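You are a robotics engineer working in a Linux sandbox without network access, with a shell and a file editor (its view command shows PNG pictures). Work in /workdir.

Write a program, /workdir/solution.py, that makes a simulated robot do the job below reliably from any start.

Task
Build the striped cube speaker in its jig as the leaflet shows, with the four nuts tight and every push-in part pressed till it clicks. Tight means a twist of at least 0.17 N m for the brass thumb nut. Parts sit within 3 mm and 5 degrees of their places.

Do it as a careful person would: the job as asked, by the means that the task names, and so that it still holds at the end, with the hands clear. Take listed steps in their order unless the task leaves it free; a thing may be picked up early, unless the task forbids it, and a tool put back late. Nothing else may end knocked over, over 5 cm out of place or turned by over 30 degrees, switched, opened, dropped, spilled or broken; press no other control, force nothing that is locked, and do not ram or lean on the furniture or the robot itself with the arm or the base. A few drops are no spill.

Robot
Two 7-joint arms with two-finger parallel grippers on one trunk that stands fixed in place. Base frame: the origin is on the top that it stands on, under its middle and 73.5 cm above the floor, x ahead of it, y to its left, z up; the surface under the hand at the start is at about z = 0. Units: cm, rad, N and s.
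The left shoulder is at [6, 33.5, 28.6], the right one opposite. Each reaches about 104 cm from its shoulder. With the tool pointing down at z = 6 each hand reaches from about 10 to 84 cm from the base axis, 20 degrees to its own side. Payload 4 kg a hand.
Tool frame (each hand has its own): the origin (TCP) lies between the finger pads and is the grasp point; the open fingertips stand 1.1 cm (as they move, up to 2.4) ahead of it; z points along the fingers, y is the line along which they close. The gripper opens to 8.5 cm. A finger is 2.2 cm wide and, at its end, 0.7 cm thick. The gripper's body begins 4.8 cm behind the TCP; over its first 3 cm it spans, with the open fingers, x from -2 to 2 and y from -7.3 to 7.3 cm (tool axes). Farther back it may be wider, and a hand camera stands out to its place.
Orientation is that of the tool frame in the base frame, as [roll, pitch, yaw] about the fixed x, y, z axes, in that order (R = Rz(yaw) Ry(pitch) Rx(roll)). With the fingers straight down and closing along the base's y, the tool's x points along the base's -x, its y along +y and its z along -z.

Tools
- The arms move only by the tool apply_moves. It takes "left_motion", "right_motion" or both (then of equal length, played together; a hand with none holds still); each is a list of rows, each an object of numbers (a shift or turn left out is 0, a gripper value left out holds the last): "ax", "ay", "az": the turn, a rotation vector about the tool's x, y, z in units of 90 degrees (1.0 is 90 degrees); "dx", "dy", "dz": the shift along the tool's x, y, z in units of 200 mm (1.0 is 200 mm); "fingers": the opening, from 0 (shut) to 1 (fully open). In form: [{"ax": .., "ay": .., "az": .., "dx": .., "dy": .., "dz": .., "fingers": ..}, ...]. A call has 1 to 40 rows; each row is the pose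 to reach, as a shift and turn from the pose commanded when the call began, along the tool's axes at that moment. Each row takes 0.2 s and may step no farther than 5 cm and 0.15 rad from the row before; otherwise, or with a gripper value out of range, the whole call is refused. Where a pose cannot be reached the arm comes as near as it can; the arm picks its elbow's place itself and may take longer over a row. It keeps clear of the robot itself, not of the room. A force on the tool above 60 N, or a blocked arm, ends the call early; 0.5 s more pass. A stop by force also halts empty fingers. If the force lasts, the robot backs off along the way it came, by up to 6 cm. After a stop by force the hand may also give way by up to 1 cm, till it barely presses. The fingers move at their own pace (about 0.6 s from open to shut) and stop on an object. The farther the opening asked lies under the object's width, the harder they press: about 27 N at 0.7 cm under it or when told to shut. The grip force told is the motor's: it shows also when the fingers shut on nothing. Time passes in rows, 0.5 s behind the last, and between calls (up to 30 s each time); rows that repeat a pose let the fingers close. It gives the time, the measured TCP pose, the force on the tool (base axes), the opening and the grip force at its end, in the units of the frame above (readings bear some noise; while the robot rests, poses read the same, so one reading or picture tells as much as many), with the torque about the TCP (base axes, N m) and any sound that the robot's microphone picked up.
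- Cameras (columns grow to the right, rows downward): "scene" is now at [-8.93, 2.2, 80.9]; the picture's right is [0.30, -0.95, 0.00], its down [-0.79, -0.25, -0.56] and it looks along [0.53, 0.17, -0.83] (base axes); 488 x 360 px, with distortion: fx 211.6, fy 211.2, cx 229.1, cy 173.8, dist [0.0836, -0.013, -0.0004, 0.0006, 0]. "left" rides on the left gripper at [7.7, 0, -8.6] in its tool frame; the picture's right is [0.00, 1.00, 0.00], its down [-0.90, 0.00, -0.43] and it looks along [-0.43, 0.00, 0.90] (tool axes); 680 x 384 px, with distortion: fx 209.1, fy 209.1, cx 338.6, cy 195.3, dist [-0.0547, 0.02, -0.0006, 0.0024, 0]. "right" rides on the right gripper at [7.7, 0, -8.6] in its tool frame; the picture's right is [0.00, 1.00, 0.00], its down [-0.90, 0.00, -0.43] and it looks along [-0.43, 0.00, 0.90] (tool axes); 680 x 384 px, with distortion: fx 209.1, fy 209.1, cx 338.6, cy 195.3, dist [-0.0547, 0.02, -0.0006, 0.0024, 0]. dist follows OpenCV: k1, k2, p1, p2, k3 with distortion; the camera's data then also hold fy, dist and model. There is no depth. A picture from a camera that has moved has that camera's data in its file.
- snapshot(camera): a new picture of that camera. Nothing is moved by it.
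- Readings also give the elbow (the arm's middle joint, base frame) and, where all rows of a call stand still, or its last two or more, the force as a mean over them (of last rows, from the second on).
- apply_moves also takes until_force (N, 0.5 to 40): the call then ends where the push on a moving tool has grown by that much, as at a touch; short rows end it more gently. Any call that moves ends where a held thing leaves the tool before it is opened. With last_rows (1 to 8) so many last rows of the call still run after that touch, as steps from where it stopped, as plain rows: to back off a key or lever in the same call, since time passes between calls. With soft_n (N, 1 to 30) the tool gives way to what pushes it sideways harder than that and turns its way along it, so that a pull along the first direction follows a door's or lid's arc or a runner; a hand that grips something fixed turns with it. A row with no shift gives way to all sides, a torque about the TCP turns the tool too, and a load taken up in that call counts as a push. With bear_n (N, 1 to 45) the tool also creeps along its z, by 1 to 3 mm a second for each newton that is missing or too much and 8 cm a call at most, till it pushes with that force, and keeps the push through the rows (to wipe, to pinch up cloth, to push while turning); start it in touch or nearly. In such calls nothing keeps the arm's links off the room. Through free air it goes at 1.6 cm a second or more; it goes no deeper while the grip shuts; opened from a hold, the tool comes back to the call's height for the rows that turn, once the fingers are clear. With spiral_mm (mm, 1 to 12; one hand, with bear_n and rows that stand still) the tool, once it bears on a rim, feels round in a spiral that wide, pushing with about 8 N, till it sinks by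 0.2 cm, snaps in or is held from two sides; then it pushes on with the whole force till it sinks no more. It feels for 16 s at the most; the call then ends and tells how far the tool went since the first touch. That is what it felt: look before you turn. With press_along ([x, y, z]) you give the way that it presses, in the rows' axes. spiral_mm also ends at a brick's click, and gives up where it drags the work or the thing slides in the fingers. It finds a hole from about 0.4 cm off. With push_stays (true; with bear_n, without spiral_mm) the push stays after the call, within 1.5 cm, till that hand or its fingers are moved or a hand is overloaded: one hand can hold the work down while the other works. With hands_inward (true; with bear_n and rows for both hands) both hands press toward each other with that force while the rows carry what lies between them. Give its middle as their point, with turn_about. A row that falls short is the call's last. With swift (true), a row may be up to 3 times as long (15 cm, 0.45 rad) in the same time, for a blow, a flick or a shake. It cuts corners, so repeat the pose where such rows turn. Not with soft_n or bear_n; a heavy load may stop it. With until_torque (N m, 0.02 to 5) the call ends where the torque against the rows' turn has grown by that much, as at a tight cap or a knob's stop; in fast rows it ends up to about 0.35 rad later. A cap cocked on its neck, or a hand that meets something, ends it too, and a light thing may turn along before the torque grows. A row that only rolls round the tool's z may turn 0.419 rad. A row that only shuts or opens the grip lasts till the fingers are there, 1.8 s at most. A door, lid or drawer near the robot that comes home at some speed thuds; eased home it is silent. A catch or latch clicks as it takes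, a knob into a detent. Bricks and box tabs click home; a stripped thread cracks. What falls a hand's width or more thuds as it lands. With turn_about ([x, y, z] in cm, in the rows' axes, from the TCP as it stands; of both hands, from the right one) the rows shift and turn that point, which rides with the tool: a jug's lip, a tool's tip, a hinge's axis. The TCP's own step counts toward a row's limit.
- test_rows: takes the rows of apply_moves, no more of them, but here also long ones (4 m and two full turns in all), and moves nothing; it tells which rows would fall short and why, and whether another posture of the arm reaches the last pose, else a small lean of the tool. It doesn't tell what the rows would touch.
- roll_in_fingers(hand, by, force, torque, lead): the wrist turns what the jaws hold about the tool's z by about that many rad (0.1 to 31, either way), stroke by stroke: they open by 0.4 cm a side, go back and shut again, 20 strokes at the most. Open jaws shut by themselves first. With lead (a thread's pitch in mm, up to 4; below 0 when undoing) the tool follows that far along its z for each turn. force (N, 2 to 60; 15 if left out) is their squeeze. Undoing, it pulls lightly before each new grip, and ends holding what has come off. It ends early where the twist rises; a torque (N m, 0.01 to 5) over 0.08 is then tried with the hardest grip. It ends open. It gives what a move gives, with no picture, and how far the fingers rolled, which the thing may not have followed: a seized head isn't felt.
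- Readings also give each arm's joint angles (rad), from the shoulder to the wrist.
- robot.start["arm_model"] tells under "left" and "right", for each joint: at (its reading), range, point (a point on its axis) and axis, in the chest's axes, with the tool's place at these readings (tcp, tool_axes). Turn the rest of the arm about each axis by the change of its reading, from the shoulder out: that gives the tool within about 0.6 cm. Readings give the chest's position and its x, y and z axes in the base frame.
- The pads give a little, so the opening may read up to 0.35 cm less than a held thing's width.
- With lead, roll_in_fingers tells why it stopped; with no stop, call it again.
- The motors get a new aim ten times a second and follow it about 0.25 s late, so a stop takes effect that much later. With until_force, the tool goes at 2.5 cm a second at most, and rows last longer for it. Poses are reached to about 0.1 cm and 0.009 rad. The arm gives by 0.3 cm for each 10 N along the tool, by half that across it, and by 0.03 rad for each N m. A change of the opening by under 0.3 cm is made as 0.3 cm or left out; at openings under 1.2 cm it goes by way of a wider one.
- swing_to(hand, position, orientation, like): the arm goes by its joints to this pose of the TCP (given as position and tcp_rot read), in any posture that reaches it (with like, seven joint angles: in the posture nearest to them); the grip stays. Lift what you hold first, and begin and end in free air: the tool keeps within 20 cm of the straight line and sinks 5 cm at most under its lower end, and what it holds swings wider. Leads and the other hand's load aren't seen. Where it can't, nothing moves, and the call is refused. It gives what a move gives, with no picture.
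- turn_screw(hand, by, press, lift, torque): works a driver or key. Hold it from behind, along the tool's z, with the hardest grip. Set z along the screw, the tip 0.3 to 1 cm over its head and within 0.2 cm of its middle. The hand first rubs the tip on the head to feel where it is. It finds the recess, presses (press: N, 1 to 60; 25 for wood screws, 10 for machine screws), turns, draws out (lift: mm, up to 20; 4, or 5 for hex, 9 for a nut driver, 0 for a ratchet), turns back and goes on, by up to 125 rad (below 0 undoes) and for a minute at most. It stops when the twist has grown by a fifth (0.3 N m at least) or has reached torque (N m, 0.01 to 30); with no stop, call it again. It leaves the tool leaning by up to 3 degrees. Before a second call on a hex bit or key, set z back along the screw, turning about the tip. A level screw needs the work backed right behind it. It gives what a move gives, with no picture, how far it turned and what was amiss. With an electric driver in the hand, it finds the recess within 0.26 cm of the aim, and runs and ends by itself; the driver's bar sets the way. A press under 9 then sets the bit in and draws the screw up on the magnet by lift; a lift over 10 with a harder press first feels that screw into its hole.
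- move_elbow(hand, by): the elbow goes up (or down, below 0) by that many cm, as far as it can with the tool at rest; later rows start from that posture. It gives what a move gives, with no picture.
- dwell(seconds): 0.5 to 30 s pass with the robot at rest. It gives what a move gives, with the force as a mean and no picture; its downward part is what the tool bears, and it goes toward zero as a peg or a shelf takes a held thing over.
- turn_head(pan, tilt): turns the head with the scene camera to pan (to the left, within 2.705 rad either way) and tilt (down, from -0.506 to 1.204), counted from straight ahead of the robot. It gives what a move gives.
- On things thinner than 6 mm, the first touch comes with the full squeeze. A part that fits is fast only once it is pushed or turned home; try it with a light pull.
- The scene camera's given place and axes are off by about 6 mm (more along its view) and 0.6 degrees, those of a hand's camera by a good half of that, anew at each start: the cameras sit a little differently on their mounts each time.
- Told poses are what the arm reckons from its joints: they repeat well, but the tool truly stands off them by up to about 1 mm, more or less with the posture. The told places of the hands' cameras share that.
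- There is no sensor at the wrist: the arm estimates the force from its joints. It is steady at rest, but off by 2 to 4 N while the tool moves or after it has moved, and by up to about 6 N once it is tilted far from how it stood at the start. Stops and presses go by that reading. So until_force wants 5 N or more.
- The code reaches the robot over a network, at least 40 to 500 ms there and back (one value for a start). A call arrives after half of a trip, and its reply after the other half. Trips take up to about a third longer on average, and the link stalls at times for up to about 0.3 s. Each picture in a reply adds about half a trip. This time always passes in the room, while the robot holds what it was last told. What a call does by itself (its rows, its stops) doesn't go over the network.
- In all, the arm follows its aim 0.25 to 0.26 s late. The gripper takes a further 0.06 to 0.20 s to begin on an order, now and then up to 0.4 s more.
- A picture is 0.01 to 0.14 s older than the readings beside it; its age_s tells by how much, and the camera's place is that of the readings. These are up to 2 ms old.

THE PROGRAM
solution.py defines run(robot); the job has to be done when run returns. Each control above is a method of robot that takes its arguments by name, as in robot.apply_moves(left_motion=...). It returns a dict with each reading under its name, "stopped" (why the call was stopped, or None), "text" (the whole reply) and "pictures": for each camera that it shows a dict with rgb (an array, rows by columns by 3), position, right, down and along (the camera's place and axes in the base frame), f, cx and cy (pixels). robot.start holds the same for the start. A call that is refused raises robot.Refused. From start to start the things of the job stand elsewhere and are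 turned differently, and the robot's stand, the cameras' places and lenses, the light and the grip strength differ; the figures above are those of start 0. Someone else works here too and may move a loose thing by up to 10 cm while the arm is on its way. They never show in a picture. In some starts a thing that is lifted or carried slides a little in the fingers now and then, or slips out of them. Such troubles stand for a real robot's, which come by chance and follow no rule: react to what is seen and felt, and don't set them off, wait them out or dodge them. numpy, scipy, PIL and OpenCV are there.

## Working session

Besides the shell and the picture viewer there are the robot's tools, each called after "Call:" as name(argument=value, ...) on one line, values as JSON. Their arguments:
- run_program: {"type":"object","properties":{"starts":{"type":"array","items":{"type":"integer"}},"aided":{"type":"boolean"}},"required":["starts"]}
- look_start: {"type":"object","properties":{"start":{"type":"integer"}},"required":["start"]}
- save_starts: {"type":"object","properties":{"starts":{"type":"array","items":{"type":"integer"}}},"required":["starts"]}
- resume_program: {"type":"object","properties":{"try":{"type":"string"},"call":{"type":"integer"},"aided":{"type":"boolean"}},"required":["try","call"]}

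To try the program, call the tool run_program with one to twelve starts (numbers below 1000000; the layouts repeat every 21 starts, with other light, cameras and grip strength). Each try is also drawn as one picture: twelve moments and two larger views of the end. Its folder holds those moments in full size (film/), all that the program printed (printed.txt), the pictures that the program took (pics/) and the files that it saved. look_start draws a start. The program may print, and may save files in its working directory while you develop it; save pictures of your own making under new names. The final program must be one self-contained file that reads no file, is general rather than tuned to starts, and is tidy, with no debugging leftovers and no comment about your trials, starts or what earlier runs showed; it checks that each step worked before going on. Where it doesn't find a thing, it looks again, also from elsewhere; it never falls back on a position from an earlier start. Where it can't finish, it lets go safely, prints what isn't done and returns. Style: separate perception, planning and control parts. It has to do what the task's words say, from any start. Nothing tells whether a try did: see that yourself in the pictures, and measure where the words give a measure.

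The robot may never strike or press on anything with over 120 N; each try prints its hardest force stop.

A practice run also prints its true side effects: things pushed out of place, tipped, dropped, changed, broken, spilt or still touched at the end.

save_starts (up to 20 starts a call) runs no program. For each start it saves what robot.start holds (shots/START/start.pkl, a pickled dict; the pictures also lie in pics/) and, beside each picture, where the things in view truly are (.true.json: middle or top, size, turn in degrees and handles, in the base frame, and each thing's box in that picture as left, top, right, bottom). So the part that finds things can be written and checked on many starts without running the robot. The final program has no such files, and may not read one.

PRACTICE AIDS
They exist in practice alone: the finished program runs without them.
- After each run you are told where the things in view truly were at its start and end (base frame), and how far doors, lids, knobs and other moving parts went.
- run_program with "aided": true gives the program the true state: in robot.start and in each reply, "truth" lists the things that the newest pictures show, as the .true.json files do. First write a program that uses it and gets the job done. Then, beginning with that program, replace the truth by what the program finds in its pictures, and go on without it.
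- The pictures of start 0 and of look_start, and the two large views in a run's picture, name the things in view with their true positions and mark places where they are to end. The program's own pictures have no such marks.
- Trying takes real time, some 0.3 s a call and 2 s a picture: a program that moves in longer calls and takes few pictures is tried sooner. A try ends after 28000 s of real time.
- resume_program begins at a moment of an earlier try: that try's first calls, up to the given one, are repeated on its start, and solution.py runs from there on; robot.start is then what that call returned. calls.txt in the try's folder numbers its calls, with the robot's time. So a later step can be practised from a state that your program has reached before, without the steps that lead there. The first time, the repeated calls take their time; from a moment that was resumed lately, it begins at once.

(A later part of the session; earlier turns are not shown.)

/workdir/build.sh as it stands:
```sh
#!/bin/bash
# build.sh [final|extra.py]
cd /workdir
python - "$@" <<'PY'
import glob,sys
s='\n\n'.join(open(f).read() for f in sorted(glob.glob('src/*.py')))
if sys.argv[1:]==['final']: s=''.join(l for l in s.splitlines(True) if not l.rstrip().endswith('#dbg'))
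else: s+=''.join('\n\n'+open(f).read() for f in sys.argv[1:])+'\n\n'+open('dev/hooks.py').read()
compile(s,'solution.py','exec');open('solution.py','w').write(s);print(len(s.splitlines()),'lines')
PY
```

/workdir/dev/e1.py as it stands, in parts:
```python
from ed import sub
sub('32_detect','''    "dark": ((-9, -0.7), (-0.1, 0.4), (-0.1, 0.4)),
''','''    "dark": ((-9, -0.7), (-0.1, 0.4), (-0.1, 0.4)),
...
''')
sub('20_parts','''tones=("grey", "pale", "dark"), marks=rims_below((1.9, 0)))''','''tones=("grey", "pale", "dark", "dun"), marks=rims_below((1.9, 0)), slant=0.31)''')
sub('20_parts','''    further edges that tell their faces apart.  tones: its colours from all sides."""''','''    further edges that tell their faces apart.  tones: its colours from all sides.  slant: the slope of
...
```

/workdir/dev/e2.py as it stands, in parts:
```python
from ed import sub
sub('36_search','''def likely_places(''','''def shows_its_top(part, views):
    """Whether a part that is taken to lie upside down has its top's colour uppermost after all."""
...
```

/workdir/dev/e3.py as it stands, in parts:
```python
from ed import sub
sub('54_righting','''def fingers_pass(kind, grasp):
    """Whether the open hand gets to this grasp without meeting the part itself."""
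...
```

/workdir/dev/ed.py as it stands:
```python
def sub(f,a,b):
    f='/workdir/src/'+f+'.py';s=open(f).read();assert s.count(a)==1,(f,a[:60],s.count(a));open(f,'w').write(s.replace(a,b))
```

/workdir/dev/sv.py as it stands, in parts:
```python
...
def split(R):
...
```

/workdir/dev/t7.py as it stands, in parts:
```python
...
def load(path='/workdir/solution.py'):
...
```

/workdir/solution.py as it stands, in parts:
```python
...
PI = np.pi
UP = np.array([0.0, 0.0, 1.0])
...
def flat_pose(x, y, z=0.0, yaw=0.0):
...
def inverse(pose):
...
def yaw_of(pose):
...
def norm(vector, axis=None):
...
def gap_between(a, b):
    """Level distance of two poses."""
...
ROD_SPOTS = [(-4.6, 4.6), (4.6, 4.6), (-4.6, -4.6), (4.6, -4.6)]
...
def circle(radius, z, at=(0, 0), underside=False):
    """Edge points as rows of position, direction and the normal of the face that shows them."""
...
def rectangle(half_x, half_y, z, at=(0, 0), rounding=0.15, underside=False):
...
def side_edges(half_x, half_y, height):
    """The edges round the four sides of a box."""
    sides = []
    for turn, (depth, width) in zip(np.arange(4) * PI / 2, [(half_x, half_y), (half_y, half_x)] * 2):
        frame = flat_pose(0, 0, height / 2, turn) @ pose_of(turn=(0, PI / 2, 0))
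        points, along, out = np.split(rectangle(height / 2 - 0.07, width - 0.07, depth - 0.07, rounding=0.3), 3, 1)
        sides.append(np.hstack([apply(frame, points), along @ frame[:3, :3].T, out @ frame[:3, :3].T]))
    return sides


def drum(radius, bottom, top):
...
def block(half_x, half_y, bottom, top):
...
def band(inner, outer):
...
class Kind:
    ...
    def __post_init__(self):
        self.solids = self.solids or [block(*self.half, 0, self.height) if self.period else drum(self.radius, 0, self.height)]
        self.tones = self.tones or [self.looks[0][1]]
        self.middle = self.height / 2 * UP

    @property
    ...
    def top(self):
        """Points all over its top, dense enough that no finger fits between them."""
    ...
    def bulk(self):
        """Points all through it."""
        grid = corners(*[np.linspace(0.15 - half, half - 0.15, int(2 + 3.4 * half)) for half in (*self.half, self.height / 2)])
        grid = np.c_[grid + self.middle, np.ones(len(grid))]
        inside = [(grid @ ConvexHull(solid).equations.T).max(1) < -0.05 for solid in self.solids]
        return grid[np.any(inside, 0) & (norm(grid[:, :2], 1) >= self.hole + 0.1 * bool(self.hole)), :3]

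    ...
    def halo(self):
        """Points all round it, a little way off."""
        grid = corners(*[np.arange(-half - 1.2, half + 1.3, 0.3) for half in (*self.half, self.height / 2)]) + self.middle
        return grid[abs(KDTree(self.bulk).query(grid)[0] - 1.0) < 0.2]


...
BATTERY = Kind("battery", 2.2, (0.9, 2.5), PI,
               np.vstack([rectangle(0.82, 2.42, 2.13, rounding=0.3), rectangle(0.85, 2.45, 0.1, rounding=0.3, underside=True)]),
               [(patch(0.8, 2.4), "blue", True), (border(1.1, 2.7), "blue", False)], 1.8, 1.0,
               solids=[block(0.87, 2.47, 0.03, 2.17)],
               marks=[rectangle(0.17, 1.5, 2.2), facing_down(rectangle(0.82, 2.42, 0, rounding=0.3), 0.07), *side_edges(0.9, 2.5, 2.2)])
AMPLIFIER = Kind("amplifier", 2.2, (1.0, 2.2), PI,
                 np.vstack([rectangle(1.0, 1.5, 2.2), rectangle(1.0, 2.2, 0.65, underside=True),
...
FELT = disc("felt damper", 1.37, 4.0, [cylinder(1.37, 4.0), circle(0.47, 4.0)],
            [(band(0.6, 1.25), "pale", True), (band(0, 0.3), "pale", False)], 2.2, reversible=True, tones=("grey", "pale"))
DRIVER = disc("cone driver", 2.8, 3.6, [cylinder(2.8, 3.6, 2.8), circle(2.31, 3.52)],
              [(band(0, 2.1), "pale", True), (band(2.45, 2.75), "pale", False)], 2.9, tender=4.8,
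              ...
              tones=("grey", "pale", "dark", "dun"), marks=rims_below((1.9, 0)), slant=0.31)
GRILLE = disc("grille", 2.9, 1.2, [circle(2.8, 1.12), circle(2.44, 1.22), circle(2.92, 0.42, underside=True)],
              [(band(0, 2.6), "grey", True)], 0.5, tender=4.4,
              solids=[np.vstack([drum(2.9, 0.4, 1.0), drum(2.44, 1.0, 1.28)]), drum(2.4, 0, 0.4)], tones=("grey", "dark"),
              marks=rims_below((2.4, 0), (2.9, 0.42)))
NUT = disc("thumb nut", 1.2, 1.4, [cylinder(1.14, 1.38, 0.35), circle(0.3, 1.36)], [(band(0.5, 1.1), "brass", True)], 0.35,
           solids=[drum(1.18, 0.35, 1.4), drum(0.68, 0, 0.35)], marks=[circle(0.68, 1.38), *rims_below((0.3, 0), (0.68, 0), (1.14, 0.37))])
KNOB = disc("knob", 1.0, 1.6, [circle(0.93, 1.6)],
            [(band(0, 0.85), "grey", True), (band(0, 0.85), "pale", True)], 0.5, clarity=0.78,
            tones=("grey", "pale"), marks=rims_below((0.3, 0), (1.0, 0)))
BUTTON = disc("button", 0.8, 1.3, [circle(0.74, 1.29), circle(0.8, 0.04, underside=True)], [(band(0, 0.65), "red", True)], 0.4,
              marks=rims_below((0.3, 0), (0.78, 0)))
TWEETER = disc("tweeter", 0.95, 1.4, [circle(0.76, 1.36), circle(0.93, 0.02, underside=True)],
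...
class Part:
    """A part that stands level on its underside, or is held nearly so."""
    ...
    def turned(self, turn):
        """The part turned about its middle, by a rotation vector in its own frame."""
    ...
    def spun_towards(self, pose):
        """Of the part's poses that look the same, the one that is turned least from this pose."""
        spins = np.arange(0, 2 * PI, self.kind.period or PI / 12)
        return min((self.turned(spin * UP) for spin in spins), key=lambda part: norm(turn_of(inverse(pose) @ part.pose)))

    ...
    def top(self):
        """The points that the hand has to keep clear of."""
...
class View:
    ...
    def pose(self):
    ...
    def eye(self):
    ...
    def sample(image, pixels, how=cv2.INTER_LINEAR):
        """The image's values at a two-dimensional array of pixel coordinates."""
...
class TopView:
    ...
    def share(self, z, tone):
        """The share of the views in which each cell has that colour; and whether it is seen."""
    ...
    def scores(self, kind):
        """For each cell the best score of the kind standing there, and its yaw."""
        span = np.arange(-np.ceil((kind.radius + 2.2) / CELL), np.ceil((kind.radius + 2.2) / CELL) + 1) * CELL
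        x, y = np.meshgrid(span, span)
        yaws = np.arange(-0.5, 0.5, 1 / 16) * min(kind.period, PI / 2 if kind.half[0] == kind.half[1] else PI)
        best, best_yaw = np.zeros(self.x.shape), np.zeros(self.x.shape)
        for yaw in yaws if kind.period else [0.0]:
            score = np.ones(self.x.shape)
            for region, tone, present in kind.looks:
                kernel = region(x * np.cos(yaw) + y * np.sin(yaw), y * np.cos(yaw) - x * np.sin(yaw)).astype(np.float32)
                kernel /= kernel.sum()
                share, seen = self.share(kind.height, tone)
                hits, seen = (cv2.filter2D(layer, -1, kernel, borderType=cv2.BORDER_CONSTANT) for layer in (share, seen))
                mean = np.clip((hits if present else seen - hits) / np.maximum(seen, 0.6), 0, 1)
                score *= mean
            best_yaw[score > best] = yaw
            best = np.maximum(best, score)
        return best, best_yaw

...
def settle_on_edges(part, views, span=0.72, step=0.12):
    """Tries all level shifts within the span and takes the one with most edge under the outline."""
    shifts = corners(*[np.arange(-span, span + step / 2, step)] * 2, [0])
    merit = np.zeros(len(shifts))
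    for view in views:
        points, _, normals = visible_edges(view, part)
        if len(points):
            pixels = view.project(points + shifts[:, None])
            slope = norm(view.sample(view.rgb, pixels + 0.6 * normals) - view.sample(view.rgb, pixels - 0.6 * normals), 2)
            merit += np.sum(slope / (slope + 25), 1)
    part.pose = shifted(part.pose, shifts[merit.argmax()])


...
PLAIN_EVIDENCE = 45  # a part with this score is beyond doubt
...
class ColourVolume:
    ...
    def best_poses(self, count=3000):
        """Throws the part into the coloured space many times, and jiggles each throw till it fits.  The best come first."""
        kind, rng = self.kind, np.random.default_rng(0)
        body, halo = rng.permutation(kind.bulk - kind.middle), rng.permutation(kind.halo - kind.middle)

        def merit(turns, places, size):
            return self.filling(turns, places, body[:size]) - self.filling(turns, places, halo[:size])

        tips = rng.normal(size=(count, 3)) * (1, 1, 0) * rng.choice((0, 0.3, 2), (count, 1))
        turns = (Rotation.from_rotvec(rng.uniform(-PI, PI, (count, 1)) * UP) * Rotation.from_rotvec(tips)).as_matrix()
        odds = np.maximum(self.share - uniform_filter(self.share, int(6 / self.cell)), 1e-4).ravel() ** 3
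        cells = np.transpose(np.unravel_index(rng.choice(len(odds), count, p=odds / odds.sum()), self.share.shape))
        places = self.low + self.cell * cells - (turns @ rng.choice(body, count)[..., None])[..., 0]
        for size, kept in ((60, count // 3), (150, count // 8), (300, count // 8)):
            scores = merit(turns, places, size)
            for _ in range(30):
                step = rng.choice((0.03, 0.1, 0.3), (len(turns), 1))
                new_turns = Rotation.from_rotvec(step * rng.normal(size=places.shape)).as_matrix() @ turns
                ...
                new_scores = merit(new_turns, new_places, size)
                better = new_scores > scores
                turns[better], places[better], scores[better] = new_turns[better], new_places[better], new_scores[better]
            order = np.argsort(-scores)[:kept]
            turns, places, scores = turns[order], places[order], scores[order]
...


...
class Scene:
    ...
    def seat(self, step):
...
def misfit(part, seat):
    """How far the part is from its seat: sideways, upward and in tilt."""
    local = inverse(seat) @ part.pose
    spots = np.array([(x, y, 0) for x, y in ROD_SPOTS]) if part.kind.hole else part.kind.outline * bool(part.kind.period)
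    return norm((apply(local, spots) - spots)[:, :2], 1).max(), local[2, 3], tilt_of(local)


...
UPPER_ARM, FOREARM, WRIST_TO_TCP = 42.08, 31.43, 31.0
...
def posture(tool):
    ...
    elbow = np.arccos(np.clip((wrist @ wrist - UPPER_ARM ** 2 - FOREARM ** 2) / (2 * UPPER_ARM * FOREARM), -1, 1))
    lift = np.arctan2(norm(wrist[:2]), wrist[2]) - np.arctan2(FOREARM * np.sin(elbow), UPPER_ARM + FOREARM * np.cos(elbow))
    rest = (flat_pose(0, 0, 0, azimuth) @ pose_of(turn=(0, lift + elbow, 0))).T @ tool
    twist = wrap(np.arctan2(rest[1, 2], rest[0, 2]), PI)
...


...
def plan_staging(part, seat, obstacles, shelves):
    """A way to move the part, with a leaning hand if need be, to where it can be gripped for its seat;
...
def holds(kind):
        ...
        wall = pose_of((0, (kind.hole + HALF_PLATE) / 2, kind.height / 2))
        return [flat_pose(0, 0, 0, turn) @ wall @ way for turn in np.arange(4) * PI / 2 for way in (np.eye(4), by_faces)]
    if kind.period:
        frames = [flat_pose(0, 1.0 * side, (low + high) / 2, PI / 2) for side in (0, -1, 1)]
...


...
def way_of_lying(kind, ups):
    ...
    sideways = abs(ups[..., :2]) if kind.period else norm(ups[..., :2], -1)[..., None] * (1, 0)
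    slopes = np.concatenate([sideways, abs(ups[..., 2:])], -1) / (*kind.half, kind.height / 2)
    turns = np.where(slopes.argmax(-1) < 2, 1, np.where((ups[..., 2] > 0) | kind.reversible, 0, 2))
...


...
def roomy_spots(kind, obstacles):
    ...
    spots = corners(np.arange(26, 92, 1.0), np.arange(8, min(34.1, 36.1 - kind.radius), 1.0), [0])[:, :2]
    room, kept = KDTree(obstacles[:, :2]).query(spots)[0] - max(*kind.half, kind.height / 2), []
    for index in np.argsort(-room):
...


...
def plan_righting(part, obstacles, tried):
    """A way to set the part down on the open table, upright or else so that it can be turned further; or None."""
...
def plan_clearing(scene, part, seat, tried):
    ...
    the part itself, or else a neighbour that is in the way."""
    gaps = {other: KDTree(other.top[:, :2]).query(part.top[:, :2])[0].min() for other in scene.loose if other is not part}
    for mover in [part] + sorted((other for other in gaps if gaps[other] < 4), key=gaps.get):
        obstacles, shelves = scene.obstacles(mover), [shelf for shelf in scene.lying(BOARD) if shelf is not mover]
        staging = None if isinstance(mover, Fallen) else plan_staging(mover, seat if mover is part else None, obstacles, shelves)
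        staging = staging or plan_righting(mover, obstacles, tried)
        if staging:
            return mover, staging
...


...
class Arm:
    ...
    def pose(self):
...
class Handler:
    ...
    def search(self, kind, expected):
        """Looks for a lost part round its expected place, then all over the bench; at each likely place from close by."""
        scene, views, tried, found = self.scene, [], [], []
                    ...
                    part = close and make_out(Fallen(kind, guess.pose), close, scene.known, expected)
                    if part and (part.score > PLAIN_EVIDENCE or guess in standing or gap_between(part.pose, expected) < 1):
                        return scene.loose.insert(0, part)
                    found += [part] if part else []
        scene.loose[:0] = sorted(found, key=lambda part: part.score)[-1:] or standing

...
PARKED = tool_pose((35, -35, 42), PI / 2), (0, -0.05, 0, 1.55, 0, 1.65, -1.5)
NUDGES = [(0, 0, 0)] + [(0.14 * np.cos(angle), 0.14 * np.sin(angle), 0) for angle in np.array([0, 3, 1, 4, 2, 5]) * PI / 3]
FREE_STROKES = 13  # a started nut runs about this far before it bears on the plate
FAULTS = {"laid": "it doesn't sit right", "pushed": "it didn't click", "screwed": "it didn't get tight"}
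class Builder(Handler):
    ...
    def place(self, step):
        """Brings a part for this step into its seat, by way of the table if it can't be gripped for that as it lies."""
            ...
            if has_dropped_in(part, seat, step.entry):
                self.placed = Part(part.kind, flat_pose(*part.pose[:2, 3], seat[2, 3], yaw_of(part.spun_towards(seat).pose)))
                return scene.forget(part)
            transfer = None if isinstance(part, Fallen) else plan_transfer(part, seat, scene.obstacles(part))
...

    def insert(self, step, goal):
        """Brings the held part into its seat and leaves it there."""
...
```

```bash
cd /workdir/dev; cat > e4.py <<'E'
from ed import sub
sub('20_parts','''        self.solids = self.solids or [block(*self.half, 0, self.height) if self.period else drum(self.radius, 0, self.height)]
''','''        whole = block(*self.half, 0, self.height) if self.period else drum(self.radius, 0, self.height)
        self.solids = self.solids or [whole]
''')
sub('20_parts','''        self.middle = self.height / 2 * UP
''','''        self.middle, self.half_size = self.height / 2 * UP, (*self.half, self.height / 2)
''')
sub('20_parts','''int(2 + 3.4 * half)) for half in (*self.half, self.height / 2)])''','''int(2 + 3.4 * half)) for half in self.half_size])''')
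sub('20_parts','''0.3) for half in (*self.half, self.height / 2)]) + self.middle''','''0.3) for half in self.half_size]) + self.middle''')
sub('54_righting',''' / (*kind.half, kind.height / 2)''',''' / kind.half_size''')
sub('54_righting','''max(*kind.half, kind.height / 2), []''','''max(kind.half_size), []''')
sub('20_parts','''rounding=0.3), rectangle(0.85, 2.45, 0.1,''','''rounding=0.3),
                          rectangle(0.85, 2.45, 0.1,''')
sub('20_parts','''rounding=0.3), 0.07), *side_edges(0.9, 2.5, 2.2)])''','''rounding=0.3), 0.07),
                      *side_edges(0.9, 2.5, 2.2)])''')
sub('20_parts','''False)], 2.2, reversible=True, tones=("grey", "pale"))''','''False)], 2.2,
            reversible=True, tones=("grey", "pale"))''')
sub('20_parts''','''drum(2.4, 0, 0.4)], tones=("grey", "dark"),
              marks=''','''drum(2.4, 0, 0.4)],
              tones=("grey", "dark"), marks=''') if 0 else sub('20_parts','''drum(2.4, 0, 0.4)], tones=("grey", "dark"),
              marks=''','''drum(2.4, 0, 0.4)],
              tones=("grey", "dark"), marks=''')
sub('20_parts','''circle(0.3, 1.36)], [(band(0.5, 1.1), "brass", True)], 0.35,
           solids=[drum(1.18, 0.35, 1.4), drum(0.68, 0, 0.35)], marks=''','''circle(0.3, 1.36)],
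           [(band(0.5, 1.1), "brass", True)], 0.35, solids=[drum(1.18, 0.35, 1.4), drum(0.68, 0, 0.35)],
           marks=''')
sub('20_parts','''underside=True)], [(band(0, 0.65), "red", True)], 0.4,
              marks=''','''underside=True)],
              [(band(0, 0.65), "red", True)], 0.4, marks=''')
sub('20_parts','''        spins = np.arange(0, 2 * PI, self.kind.period or PI / 12)
        return min((self.turned(spin * UP) for spin in spins), key=lambda''','''        options = [self.turned(spin * UP) for spin in np.arange(0, 2 * PI, self.kind.period or PI / 12)]
        return min(options, key=lambda''')
sub('32_detect','''                share, seen = self.share(kind.height, tone)
                hits, seen = (cv2.filter2D(layer, -1, kernel, borderType=cv2.BORDER_CONSTANT) for layer in (share, seen))
''','''                hits, seen = (cv2.filter2D(layer, -1, kernel, borderType=cv2.BORDER_CONSTANT)
                              for layer in self.share(kind.height, tone))
''')
sub('34_fit','''            slope = norm(view.sample(view.rgb, pixels + 0.6 * normals) - view.sample(view.rgb, pixels - 0.6 * normals), 2)
''','''            inside, outside = (view.sample(view.rgb, pixels + side * normals) for side in (0.6, -0.6))
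            slope = norm(inside - outside, 2)
''')
sub('36_search','''"""Throws the part into the coloured space many times, and jiggles each throw till it fits.  The best come first."""''','''"""Throws the part into the coloured space many times and jiggles each throw till it fits; the best first."""''')
sub('36_search','''                turns[better], places[better], scores[better] = new_turns[better], new_places[better], new_scores[better]
''','''                turns[better], places[better] = new_turns[better], new_places[better]
                scores = np.maximum(scores, new_scores)
''')
sub('40_scene','''    local = inverse(seat) @ part.pose
    spots = np.array([(x, y, 0) for x, y in ROD_SPOTS]) if part.kind.hole else part.kind.outline * bool(part.kind.period)
''','''    kind, local = part.kind, inverse(seat) @ part.pose
    spots = np.array([(x, y, 0) for x, y in ROD_SPOTS]) if kind.hole else kind.outline * bool(kind.period)
''')
sub('50_reach','''    lift = np.arctan2(norm(wrist[:2]), wrist[2]) - np.arctan2(FOREARM * np.sin(elbow), UPPER_ARM + FOREARM * np.cos(elbow))
''','''    over_wrist = np.arctan2(FOREARM * np.sin(elbow), UPPER_ARM + FOREARM * np.cos(elbow))
    lift = np.arctan2(norm(wrist[:2]), wrist[2]) - over_wrist
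''')
sub('54_righting','''        return [flat_pose(0, 0, 0, turn) @ wall @ way for turn in np.arange(4) * PI / 2 for way in (np.eye(4), by_faces)]
''','''        return [flat_pose(0, 0, 0, turn) @ hold for turn in np.arange(4) * PI / 2 for hold in (wall, wall @ by_faces)]
''')
sub('54_righting','''    gaps = {other: KDTree(other.top[:, :2]).query(part.top[:, :2])[0].min() for other in scene.loose if other is not part}
''','''    footprint = KDTree(part.top[:, :2])
    gaps = {other: footprint.query(other.top[:, :2])[0].min() for other in scene.loose if other is not part}
''')
sub('54_righting','''        staging = None if isinstance(mover, Fallen) else plan_staging(mover, seat if mover is part else None, obstacles, shelves)
        staging = staging or plan_righting(mover, obstacles, tried)
''','''        level = not isinstance(mover, Fallen)
        staging = level and plan_staging(mover, seat if mover is part else None, obstacles, shelves)
        staging = staging or plan_righting(mover, obstacles, tried)
''')
sub('70_hand','''"""Looks for a lost part round its expected place, then all over the bench; at each likely place from close by."""''','''"""Looks for a lost part round its expected place, then all over the bench; closely at each likely place."""''')
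sub('70_hand','''                    if part and (part.score > PLAIN_EVIDENCE or guess in standing or gap_between(part.pose, expected) < 1):
                        return scene.loose.insert(0, part)
                    found += [part] if part else []
''','''                    if not part:
                        continue
                    if part.score > PLAIN_EVIDENCE or guess in standing or gap_between(part.pose, expected) < 1:
                        return scene.loose.insert(0, part)
                    found.append(part)
''')
sub('80_job','''NUDGES = [(0, 0, 0)] + [(0.14 * np.cos(angle), 0.14 * np.sin(angle), 0) for angle in np.array([0, 3, 1, 4, 2, 5]) * PI / 3]
''','''NUDGES = [(0, 0, 0)] + [(0.14 * np.cos(k * PI / 3), 0.14 * np.sin(k * PI / 3), 0) for k in (0, 3, 1, 4, 2, 5)]
''')
sub('80_job','''                self.placed = Part(part.kind, flat_pose(*part.pose[:2, 3], seat[2, 3], yaw_of(part.spun_towards(seat).pose)))
''','''                yaw = yaw_of(part.spun_towards(seat).pose)
                self.placed = Part(part.kind, flat_pose(*part.pose[:2, 3], seat[2, 3], yaw))
''')
E
python e4.py; cd ..; ./build.sh final; awk 'length>120 {print FNR": "$0}' solution.py; python -m pyflakes solution.py 2>&1 | head; cd dev; python g7.py | head -3; python f9.py 26s71:535 27s80:55 27s80:81 27s77:453; timeout 500 python p2.py 0 4 | tail -5 | cut -c1-200
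```

```text
2208 lines
python3.13: No module named pyflakes
0.0 [([85.0, 32.0, 0.0], 0, np.float64(0.67))] 0.3
0.79 [([72.0, 33.0, 0.0], 0, np.float64(0.72))] 0.1
1.57 [([29.0, 25.0, 0.0], 0, np.float64(0.65))] 0.2
26s71:535 cone d OK  tilt 73 fill 0.65 ev 179 agr 0.78 (array([-0.1, -0. ,  0.1]), 73)
27s77:453 driver OK  tilt 58 fill 0.51 ev 810 agr 0.94 (array([-0. ,  0. ,  0.1]), 58)
27s80:55 amplif OK  tilt 0 fill 0.79 ev 109 agr 0.73 (array([-0.1, -0. ,  0. ]), 0)
27s80:81 amplif OK  tilt 180 fill 0.70 ev 121 agr 0.79 (array([-0.1,  0.1,  0. ]), 180)
fails 0 of 4
```

```bash
cd /workdir; ./build.sh final; rm -rf dev/src_029; cp -r src dev/src_029; cp solution.py dev/final_029.py; grep -c "dbg\|truth\|open(" solution.py
```

```text
2208 lines
0
```

Call:
run_program(starts=[20,101,102,103,105,106])

```text
start 20: the program ran to its end; ended at 1809 s after 761 calls; force stops 0; side effects: none; picture: runs/029_start20/film.png
truly, at the start (base frame, cm): felt damper middle [26.4, 22.1, 2.0], turned 150.0 degrees; birch ring middle [91.5, 30.8, 1.0], turned -177.0 degrees; walnut ring middle [76.3, 30.9, 1.0], turned 171.0 degrees; birch ring middle [73.3, 13.1, 1.0], turned -168.0 degrees; walnut ring middle [94.6, 14.3, 1.0], turned -174.0 degrees; birch driver board middle [39.0, 11.5, 0.8], turned -178.0 degrees; white cone driver middle [60.2, 24.9, 1.8], turned -170.0 degrees; walnut front plate middle [23.3, 10.7, 1.0], turned 178.0 degrees; battery pack middle [41.9, 22.9, 1.1], turned -168.0 degrees; amplifier module middle [38.7, 29.5, 1.1], turned -178.0 degrees; port tube middle [36.6, 23.4, 2.4], turned -177.0 degrees; brass thumb nut middle [46.2, 29.1, 0.7], turned 160.0 degrees; brass thumb nut middle [40.4, 35.0, 0.7],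 turned 153.0 degrees; brass thumb nut middle [34.1, 32.7, 0.7], turned -160.0 degrees; brass thumb nut middle [30.8, 27.6, 0.7], turned -176.0 degrees; copper dome tweeter middle [18.9, 26.3, 0.9], turned -146.0 degrees
truly, at the end (base frame, cm): birch ring middle [57.0, 11.9, 6.3], turned 180.0 degrees; walnut ring middle [57.0, 11.9, 4.4], turned 180.0 degrees; birch ring middle [57.0, 11.9, 2.5], turned 180.0 degrees; walnut ring middle [57.0, 11.9, 8.2], turned 180.0 degrees; birch driver board middle [57.1, 12.0, 10.0], turned 180.0 degrees; walnut front plate middle [57.1, 12.1, 11.8], turned 180.0 degrees; brass thumb nut middle [61.7, 16.6, 12.7], turned -113.0 degrees; brass thumb nut middle [52.5, 16.6, 12.7], turned 150.0 degrees; brass thumb nut middle [52.4, 7.4, 12.7], turned -65.0 degrees; brass thumb nut middle [61.6, 7.4, 12.7], turned -112.0 degrees; copper dome tweeter middle [57.0, 7.6, 12.5], turned -163.0 degrees; aluminium knob middle [61.7, 12.0, 12.8], turned -146.0 degrees; aluminium knob middle [52.5, 12.1, 12.8], turned 159.0 degrees; power button middle [57.1, 16.7, 12.6], turned 146.0 degrees; round grille middle [57.1, 12.1, 12.3], turned 164.0 degrees; walnut speaker back middle [57.0, 12.0, 6.4], turned 180.0 degrees

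start 101: the program ran to its end; ended at 1865 s after 816 calls; force stops 0; side effects: none; picture: runs/029_start101/film.png
truly, at the start (base frame, cm): felt damper middle [36.6, 23.1, 2.0], turned -178.0 degrees; birch ring middle [102.4, 28.8, 1.0], turned 171.0 degrees; walnut ring middle [83.9, 28.1, 1.0], turned -174.0 degrees; birch ring middle [84.7, 8.7, 1.0], turned -174.0 degrees; walnut ring middle [100.3, 13.7, 1.0], turned 172.0 degrees; birch driver board middle [53.2, 12.1, 0.8], turned -179.0 degrees; white cone driver middle [72.1, 24.2, 1.8], turned -176.0 degrees; walnut front plate middle [28.0, 13.9, 1.0], turned -179.0 degrees; battery pack middle [65.9, 33.5, 1.1], turned 163.0 degrees; amplifier module middle [46.9, 22.1, 1.1], turned -168.0 degrees; port tube middle [48.7, 29.7, 2.4], turned -166.0 degrees; brass thumb nut middle [53.4, 25.7, 0.7], turned -162.0 degrees; brass thumb nut middle [39.7, 17.9, 0.7], turned 151.0 degrees; brass thumb nut middle [48.1, 35.8, 0.7], turned -148.0 degrees; brass thumb nut middle [44.4, 30.8, 0.7], turned 175.0 degrees; copper dome tweeter middle [38.3, 29.0, 0.9], turned 170.0 degrees
truly, at the end (base frame, cm): birch ring middle [66.9, 11.9, 6.3], turned 180.0 degrees; walnut ring middle [66.9, 11.9, 4.4], turned 180.0 degrees; birch ring middle [67.0, 11.9, 2.5], turned 180.0 degrees; walnut ring middle [66.9, 11.9, 8.2], turned 180.0 degrees; birch driver board middle [67.0, 12.0, 10.0], turned 179.0 degrees; walnut front plate middle [67.0, 12.0, 11.8], turned 179.0 degrees; brass thumb nut middle [62.4, 7.4, 12.7], turned -78.0 degrees; brass thumb nut middle [71.6, 16.5, 12.7], turned -12.0 degrees; brass thumb nut middle [71.6, 7.3, 12.7], turned 177.0 degrees; brass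 thumb nut middle [62.4, 16.6, 12.7], turned -111.0 degrees; copper dome tweeter middle [66.9, 7.5, 12.5], turned 154.0 degrees; aluminium knob middle [62.4, 12.0, 12.8], turned 178.0 degrees; aluminium knob middle [71.6, 11.9, 12.8], turned -156.0 degrees; power button middle [67.0, 16.6, 12.6], turned 168.0 degrees; round grille middle [67.0, 12.0, 12.3], turned 163.0 degrees; leaflet middle [35.6, -8.7, 13.3], turned 176.0 degrees

start 102: the program ran to its end; ended at 1778 s after 684 calls; force stops 0; side effects: none; picture: runs/029_start102/film.png
truly, at the start (base frame, cm): felt damper middle [28.5, 23.2, 2.0], turned -165.0 degrees; birch ring middle [92.2, 26.6, 1.0], turned 165.0 degrees; walnut ring middle [75.1, 29.5, 1.0], turned 178.0 degrees; birch ring middle [71.8, 10.7, 1.0], turned -177.0 degrees; walnut ring middle [94.9, 11.0, 1.0], turned -176.0 degrees; birch driver board middle [39.7, 11.5, 0.8], turned 169.0 degrees; white cone driver middle [63.5, 24.8, 1.8], turned -157.0 degrees; walnut front plate middle [23.8, 12.2, 1.0], turned 169.0 degrees; battery pack middle [56.2, 32.6, 1.1], turned -169.0 degrees; amplifier module middle [38.7, 31.0, 1.1], turned 162.0 degrees; port tube middle [41.2, 21.9, 2.4], turned 178.0 degrees; brass thumb nut middle [46.1, 23.1, 0.7], turned 161.0 degrees; brass thumb nut middle [45.8, 28.4, 0.7], turned -148.0 degrees; brass thumb nut middle [32.5, 34.1, 0.7], turned -178.0 degrees; brass thumb nut middle [37.2, 36.5, 0.7], turned -180.0 degrees; copper dome tweeter middle [29.6, 27.5, 0.9], turned 167.0 degrees
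truly, at the end (base frame, cm): birch ring middle [56.9, 11.9, 6.3], turned 180.0 degrees; walnut ring middle [56.9, 11.9, 4.4], turned -180.0 degrees; birch ring middle [56.9, 11.9, 2.5], turned -180.0 degrees; walnut ring middle [56.9, 11.9, 8.2], turned 180.0 degrees; birch driver board middle [57.0, 12.0, 10.0], turned 180.0 degrees; walnut front plate middle [57.0, 12.0, 11.8], turned -180.0 degrees; brass thumb nut middle [52.4, 7.3, 12.7], turned -86.0 degrees; brass thumb nut middle [61.6, 16.5, 12.7], turned 85.0 degrees; brass thumb nut middle [61.6, 7.3, 12.7], turned 123.0 degrees; brass thumb nut middle [52.4, 16.5, 12.7], turned -98.0 degrees; copper dome tweeter middle [57.0, 7.5, 12.5], turned 152.0 degrees; aluminium knob middle [61.6, 12.0, 12.8], turned 166.0 degrees; aluminium knob middle [52.4, 12.0, 12.8], turned -142.0 degrees; power button middle [57.0, 16.6, 12.6], turned -168.0 degrees; round grille middle [57.0, 12.0, 12.3], turned 151.0 degrees; walnut speaker back middle [57.0, 11.9, 6.4], turned -180.0 degrees

start 103: the program ran to its end; ended at 1850 s after 797 calls; force stops 0; side effects: none; picture: runs/029_start103/film.png
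truly, at the start (base frame, cm): felt damper middle [28.8, 27.9, 2.0], turned 155.0 degrees; birch ring middle [92.9, 29.4, 1.0], turned 167.0 degrees; walnut ring middle [76.2, 26.7, 1.0], turned 168.0 degrees; birch ring middle [74.1, 11.5, 1.0], turned 176.0 degrees; walnut ring middle [95.0, 12.2, 1.0], turned -169.0 degrees; birch driver board middle [38.0, 12.4, 0.8], turned 177.0 degrees; white cone driver middle [61.8, 23.6, 1.8], turned -150.0 degrees; walnut front plate middle [22.0, 9.1, 1.0], turned -177.0 degrees; battery pack middle [45.2, 22.9, 1.1], turned -172.0 degrees; amplifier module middle [36.9, 29.3, 1.1], turned -165.0 degrees; port tube middle [45.6, 28.4, 2.4], turned 163.0 degrees; brass thumb nut middle [47.7, 34.4, 0.7], turned -170.0 degrees; brass thumb nut middle [42.0, 34.7, 0.7], turned 163.0 degrees; brass thumb nut middle [35.9, 35.7, 0.7], turned -173.0 degrees; brass thumb nut middle [30.1, 35.5, 0.7], turned 164.0 degrees; copper dome tweeter middle [14.7, 20.3, 0.9], turned -168.0 degrees
truly, at the end (base frame, cm): birch ring middle [57.0, 11.9, 6.3], turned 180.0 degrees; walnut ring middle [57.0, 11.9, 4.4], turned -180.0 degrees; birch ring middle [57.0, 12.0, 2.5], turned -180.0 degrees; walnut ring middle [57.0, 12.0, 8.2], turned 180.0 degrees; birch driver board middle [57.0, 12.0, 10.0], turned -180.0 degrees; walnut front plate middle [57.0, 12.0, 11.8], turned -180.0 degrees; brass thumb nut middle [52.5, 7.4, 12.7], turned -81.0 degrees; brass thumb nut middle [52.5, 16.6, 12.7], turned 123.0 degrees; brass thumb nut middle [61.7, 16.6, 12.7], turned 134.0 degrees; brass thumb nut middle [61.7, 7.4, 12.7], turned 179.0 degrees; copper dome tweeter middle [57.0, 7.5, 12.5], turned 176.0 degrees; aluminium knob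 middle [52.4, 12.0, 12.8], turned -138.0 degrees; aluminium knob middle [61.6, 12.0, 12.8], turned -173.0 degrees; power button middle [57.0, 16.6, 12.6], turned 157.0 degrees; round grille middle [57.0, 12.0, 12.3], turned 145.0 degrees; walnut speaker back middle [57.1, 12.0, 6.4], turned 180.0 degrees

start 105: the program ran to its end; ended at 1590 s after 705 calls; force stops 0; side effects: none; picture: runs/029_start105/film.png
truly, at the start (base frame, cm): felt damper middle [26.2, 24.1, 2.0], turned -178.0 degrees; birch ring middle [95.4, 29.0, 1.0], turned 178.0 degrees; walnut ring middle [72.5, 30.3, 1.0], turned 172.0 degrees; birch ring middle [77.6, 8.9, 1.0], turned 178.0 degrees; walnut ring middle [95.5, 9.7, 1.0], turned 166.0 degrees; birch driver board middle [37.6, 12.0, 0.8], turned 170.0 degrees; white cone driver middle [61.0, 30.5, 1.8], turned 176.0 degrees; walnut front plate middle [17.6, 13.5, 1.0], turned -171.0 degrees; battery pack middle [45.1, 23.8, 1.1], turned -175.0 degrees; amplifier module middle [38.3, 24.5, 1.1], turned 168.0 degrees; port tube middle [31.0, 23.0, 2.4], turned 175.0 degrees; brass thumb nut middle [45.4, 33.5, 0.7], turned 152.0 degrees; brass thumb nut middle [40.3, 33.7, 0.7], turned -179.0 degrees; brass thumb nut middle [34.0, 33.1, 0.7], turned -164.0 degrees; brass thumb nut middle [30.6, 28.3, 0.7], turned -175.0 degrees; copper dome tweeter middle [20.0, 35.3, 0.9], turned -158.0 degrees
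truly, at the end (base frame, cm): birch ring middle [57.0, 11.9, 6.3], turned 180.0 degrees; walnut ring middle [57.0, 11.9, 4.4], turned 180.0 degrees; birch ring middle [57.0, 11.9, 2.5], turned 180.0 degrees; walnut ring middle [57.0, 11.9, 8.2], turned 180.0 degrees; birch driver board middle [57.0, 12.0, 10.0], turned 180.0 degrees; walnut front plate middle [57.1, 12.0, 11.8], turned 180.0 degrees; brass thumb nut middle [61.7, 16.6, 12.7], turned -16.0 degrees; brass thumb nut middle [52.5, 16.6, 12.7], turned -91.0 degrees; brass thumb nut middle [52.5, 7.4, 12.7], turned -71.0 degrees; brass thumb nut middle [61.7, 7.4, 12.7], turned 138.0 degrees; copper dome tweeter middle [57.0, 7.5, 12.5], turned -173.0 degrees; aluminium knob middle [52.5, 12.0, 12.8], turned -171.0 degrees; aluminium knob middle [61.7, 12.0, 12.8], turned -136.0 degrees; power button middle [57.1, 16.6, 12.6], turned 114.0 degrees; round grille middle [57.1, 12.0, 12.3], turned 163.0 degrees; walnut speaker back middle [57.1, 12.0, 6.4], turned 180.0 degrees

start 106: the program ran to its end; ended at 2466 s after 937 calls; force stops 1, the hardest at 60 N; side effects: none; picture: runs/029_start106/film.png
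truly, at the start (base frame, cm): felt damper middle [25.5, 23.5, 2.0], turned 161.0 degrees; birch ring middle [92.1, 26.9, 1.0], turned -162.0 degrees; walnut ring middle [76.3, 29.6, 1.0], turned 175.0 degrees; birch ring middle [72.3, 10.8, 1.0], turned 169.0 degrees; walnut ring middle [94.6, 9.7, 1.0], turned 170.0 degrees; birch driver board middle [39.0, 12.6, 0.8], turned -174.0 degrees; white cone driver middle [63.3, 25.7, 1.8], turned 158.0 degrees; walnut front plate middle [17.0, 11.9, 1.0], turned 166.0 degrees; battery pack middle [43.8, 23.7, 1.1], turned 171.0 degrees; amplifier module middle [37.1, 26.0, 1.1], turned 175.0 degrees; port tube middle [31.4, 22.4, 2.4], turned 156.0 degrees; brass thumb nut middle [46.3, 36.0, 0.7], turned -174.0 degrees; brass thumb nut middle [39.3, 31.7, 0.7], turned -149.0 degrees; brass thumb nut middle [32.9, 36.4, 0.7], turned 179.0 degrees; brass thumb nut middle [27.8, 29.8, 0.7], turned 158.0 degrees; copper dome tweeter middle [28.6, 34.3, 0.9], turned -179.0 degrees
truly, at the end (base frame, cm): birch ring middle [57.0, 12.0, 6.3], turned 180.0 degrees; walnut ring middle [57.0, 12.0, 4.4], turned -180.0 degrees; birch ring middle [57.0, 12.0, 2.5], turned -180.0 degrees; walnut ring middle [57.0, 12.0, 8.2], turned 180.0 degrees; birch driver board middle [57.0, 12.0, 10.0], turned 180.0 degrees; walnut front plate middle [57.0, 12.0, 11.8], turned 180.0 degrees; brass thumb nut middle [61.7, 16.6, 12.7], turned -163.0 degrees; brass thumb nut middle [52.5, 16.6, 12.7], turned -69.0 degrees; brass thumb nut middle [52.4, 7.4, 12.7], turned -70.0 degrees; brass thumb nut middle [61.6, 7.4, 12.7], turned -107.0 degrees; copper dome tweeter middle [57.0, 7.5, 12.5], turned 166.0 degrees; aluminium knob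 middle [52.4, 12.0, 12.8], turned -151.0 degrees; aluminium knob middle [61.6, 12.0, 12.8], turned -169.0 degrees; power button middle [57.0, 16.6, 12.6], turned 165.0 degrees; round grille middle [57.0, 12.0, 12.3], turned 104.0 degrees; walnut speaker back middle [57.1, 12.0, 6.4], turned 180.0 degrees
```

```bash
cd /workdir; ls runs/029_start106; cat runs/029_start106/printed.txt | head; head -5 runs/029_start106/calls.txt; grep -n -i "stop\|force" runs/029_start106/calls.txt | head -5; cat dev/rp.py | head -40
```

```text
calls.txt
film
film.png
pics
printed.txt
solution.py
1 1.6 s apply_moves
2 13.9 s swing_to
3 16.9 s swing_to
4 18.5 s apply_moves
5 19.0 s snapshot
"""replay(run, upto): runs the try's own solution.py against its recorded replies; returns module globals + builder"""
import pickle,glob,cv2,numpy as np,sys,os,gc
class Stop(BaseException): pass
def record(run):
    rec=pickle.load(open(f'/workdir/runs/{run}/rec.pkl','rb'));n=0;out=[]
    for name,k,r in rec[1:]:
        if not isinstance(r,str): n+=1
        out.append((n,name,k,r))
    F=sorted(glob.glob(f'/workdir/runs/{run}/pics/*_left.png'),key=lambda a:int(os.path.basename(a).split('_')[0]))[1:]
    for f,o in zip(F,[o for o in out if o[1]=='snapshot']): o[3]['file']=f
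    return rec[0][2],out
def picture(run,n,r):
    p=dict(r['pictures']['left']);p['rgb']=cv2.imread(r['file'])[...,::-1].copy();return p
class Fake:
    class Refused(Exception): pass
    def __init__(s,run,upto): s.run=run;s.start,s.rec=record(run);s.i=0;s.upto=upto
    def __getattr__(s,name):
        def f(**k):
            if s.i>=len(s.rec) or s.rec[s.i][0]>s.upto: raise Stop()
            n,nm,kk,r=s.rec[s.i];s.i+=1
            if nm!=name: print('DIVERGED at',n,nm,name);raise Stop()
            if isinstance(r,str): raise s.Refused(r)
            r=dict(r)
            if name=='snapshot': r['pictures']={'left':picture(s.run,n,r)}
            s.G['_LOG']['n']=n
            if r.get('truth'): s.G['_LOG']['truth']=r['truth']
            return r
        return f
def replay(run,upto=10**9,src=None,quiet=True):
    G={'__name__':'sol'};import types;m=types.ModuleType('sol');sys.modules['sol']=m;G=m.__dict__
    exec(compile(open(src or f'/workdir/runs/{run}/solution.py').read(),'sol','exec'),G)
    if quiet: G['print']=lambda *a:None
    else: G['_LOG']['f']=sys.stdout
    fk=Fake(run,upto);fk.G=G;keep=[];B=G['Builder'];init=B.__init__
    def spy(s,*a): keep.append(s);init(s,*a)
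    B.__init__=spy
    try: G['_run'](fk)
    except Stop: pass
    except Exception as e: print('EXC',repr(e))
    return m,keep[0]
```

View /workdir/runs/029_start106/film.png

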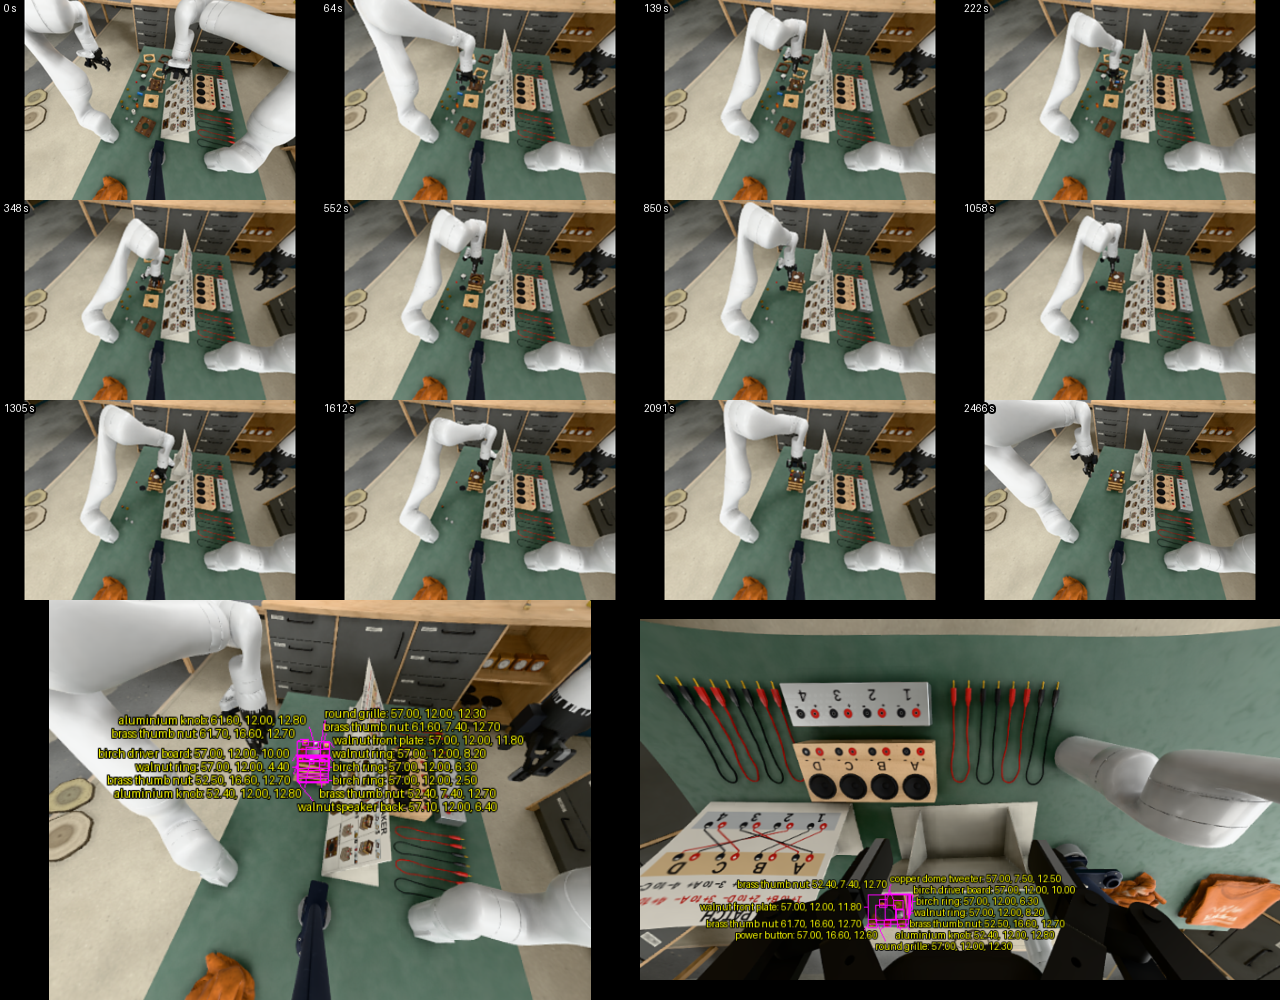

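```bash
cd /workdir; cat > dev/tl.py <<'E'
"""tl.py run [t0 t1]: timeline of snapshots (call, time, tcp) of a run without logs"""
import sys,glob,json,os,numpy as np
r='/workdir/runs/'+sys.argv[1];t0,t1=map(float,sys.argv[2:4]) if sys.argv[2:] else (0,1e9)
C=[l.split() for l in open(r+'/calls.txt')];S=[c for c in C if c[3]=='snapshot']
F=sorted(glob.glob(r+'/pics/*_left.json'),key=lambda a:int(os.path.basename(a).split('_')[0]))[1:]
o=[]
for c,f in zip(S,F):
    j=json.load(open(f));j=j.get('camera',j);R=np.array([j['right'],j['down'],j['along']]).T
    z=R@np.array([0,-.43,.9]);x=R@np.array([0,-.9,-.43]);p=np.array(j['position'])-7.69*x+8.69*z
    if t0<=float(c[1])<=t1: o.append(f"{c[0]}/{os.path.basename(f)[:3]}@{float(c[1]):.0f}({p[0]:.0f},{p[1]:.0f},{p[2]:.0f})")
print(' '.join(o));print([(c[0],c[1],c[3]) for c in C if c[3]=='swing_to'])
E
python dev/tl.py 029_start106 1400 2470
```

```text
503/562@1406(28,30,9) 507/566@1411(28,30,3) 514/573@1424(34,27,9) 518/577@1430(34,27,3) 524/583@1441(31,27,18) 526/585@1447(34,28,19) 528/588@1452(31,33,10) 530/590@1457(38,33,10) 532/592@1462(40,25,10) 534/594@1467(34,21,10) 537/597@1477(34,27,9) 541/601@1482(34,27,3) 545/605@1492(61,8,17) 547/607@1494(61,7,16) 588/650@1676(54,12,20) 590/652@1681(57,13,20) 632/696@1792(56,31,9) 636/700@1798(56,31,3) 639/703@1804(57,17,17) 646/710@1817(54,12,20) 648/712@1823(57,13,20) 651/715@1832(20,21,9) 655/719@1838(18,22,3) 662/726@1852(26,12,10) 666/730@1858(26,12,3) 669/733@1865(52,12,17) 671/735@1867(52,12,16) 673/737@1869(52,12,16) 686/751@1893(54,12,20) 688/753@1899(57,13,20) 690/755@1905(22,29,9) 694/759@1911(20,27,3) 701/766@1924(32,21,10) 705/770@1929(32,22,3) 708/773@1936(61,12,17) 721/786@1961(54,12,20) 723/788@1967(57,13,20) 726/791@1975(29,35,10) 730/795@1980(29,34,3) 737/803@1992(36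,34,10) 741/807@1998(36,33,3) 745/811@2006(57,8,16) 752/818@2019(54,12,20) 754/820@2025(57,13,20) 756/822@2030(50,24,9) 760/826@2036(51,23,3) 764/830@2045(57,12,15) 780/846@2077(54,12,20) 782/848@2083(57,13,20) 786/853@2092(54,12,21) 788/855@2098(57,13,21) 790/857@2103(52,9,24) 792/859@2108(58,8,24) 794/861@2113(59,8,24) 796/863@2118(53,2,24) 808/875@2152(54,12,20) 810/877@2157(57,13,20) 814/881@2166(54,12,21) 816/883@2172(57,13,21) 818/885@2178(52,9,24) 820/887@2182(58,7,23) 822/889@2187(59,8,24) 824/891@2191(53,2,23) 836/904@2224(54,12,20) 838/906@2230(57,13,20) 842/910@2239(54,12,21) 844/912@2244(57,13,21) 846/914@2249(53,10,23) 848/916@2254(60,8,23) 850/918@2259(60,8,23) 852/920@2263(54,2,23) 864/932@2295(54,12,20) 866/934@2301(57,13,20) 870/938@2310(54,12,21) 872/940@2315(57,13,21) 874/943@2320(52,10,26) 876/945@2325(59,7,26) 878/947@2330(59,7,26) 880/949@2334(53,2,26) 891/960@2365(54,12,20) 893/962@2371(57,13,20) 897/966@2380(54,12,21) 899/968@2386(57,13,21) 901/970@2391(52,10,25) 903/972@2396(58,7,25) 905/974@2400(59,7,25) 907/976@2405(53,2,25) 910/979@2417(57,12,21) 914/983@2423(57,12,14) 917/986@2427(57,12,15) 919/988@2429(57,12,15) 921/990@2431(57,12,15) 934/100@2456(54,12,20) 936/100@2462(57,13,20)
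[('2', '13.9', 'swing_to'), ('3', '16.9', 'swing_to')]
```

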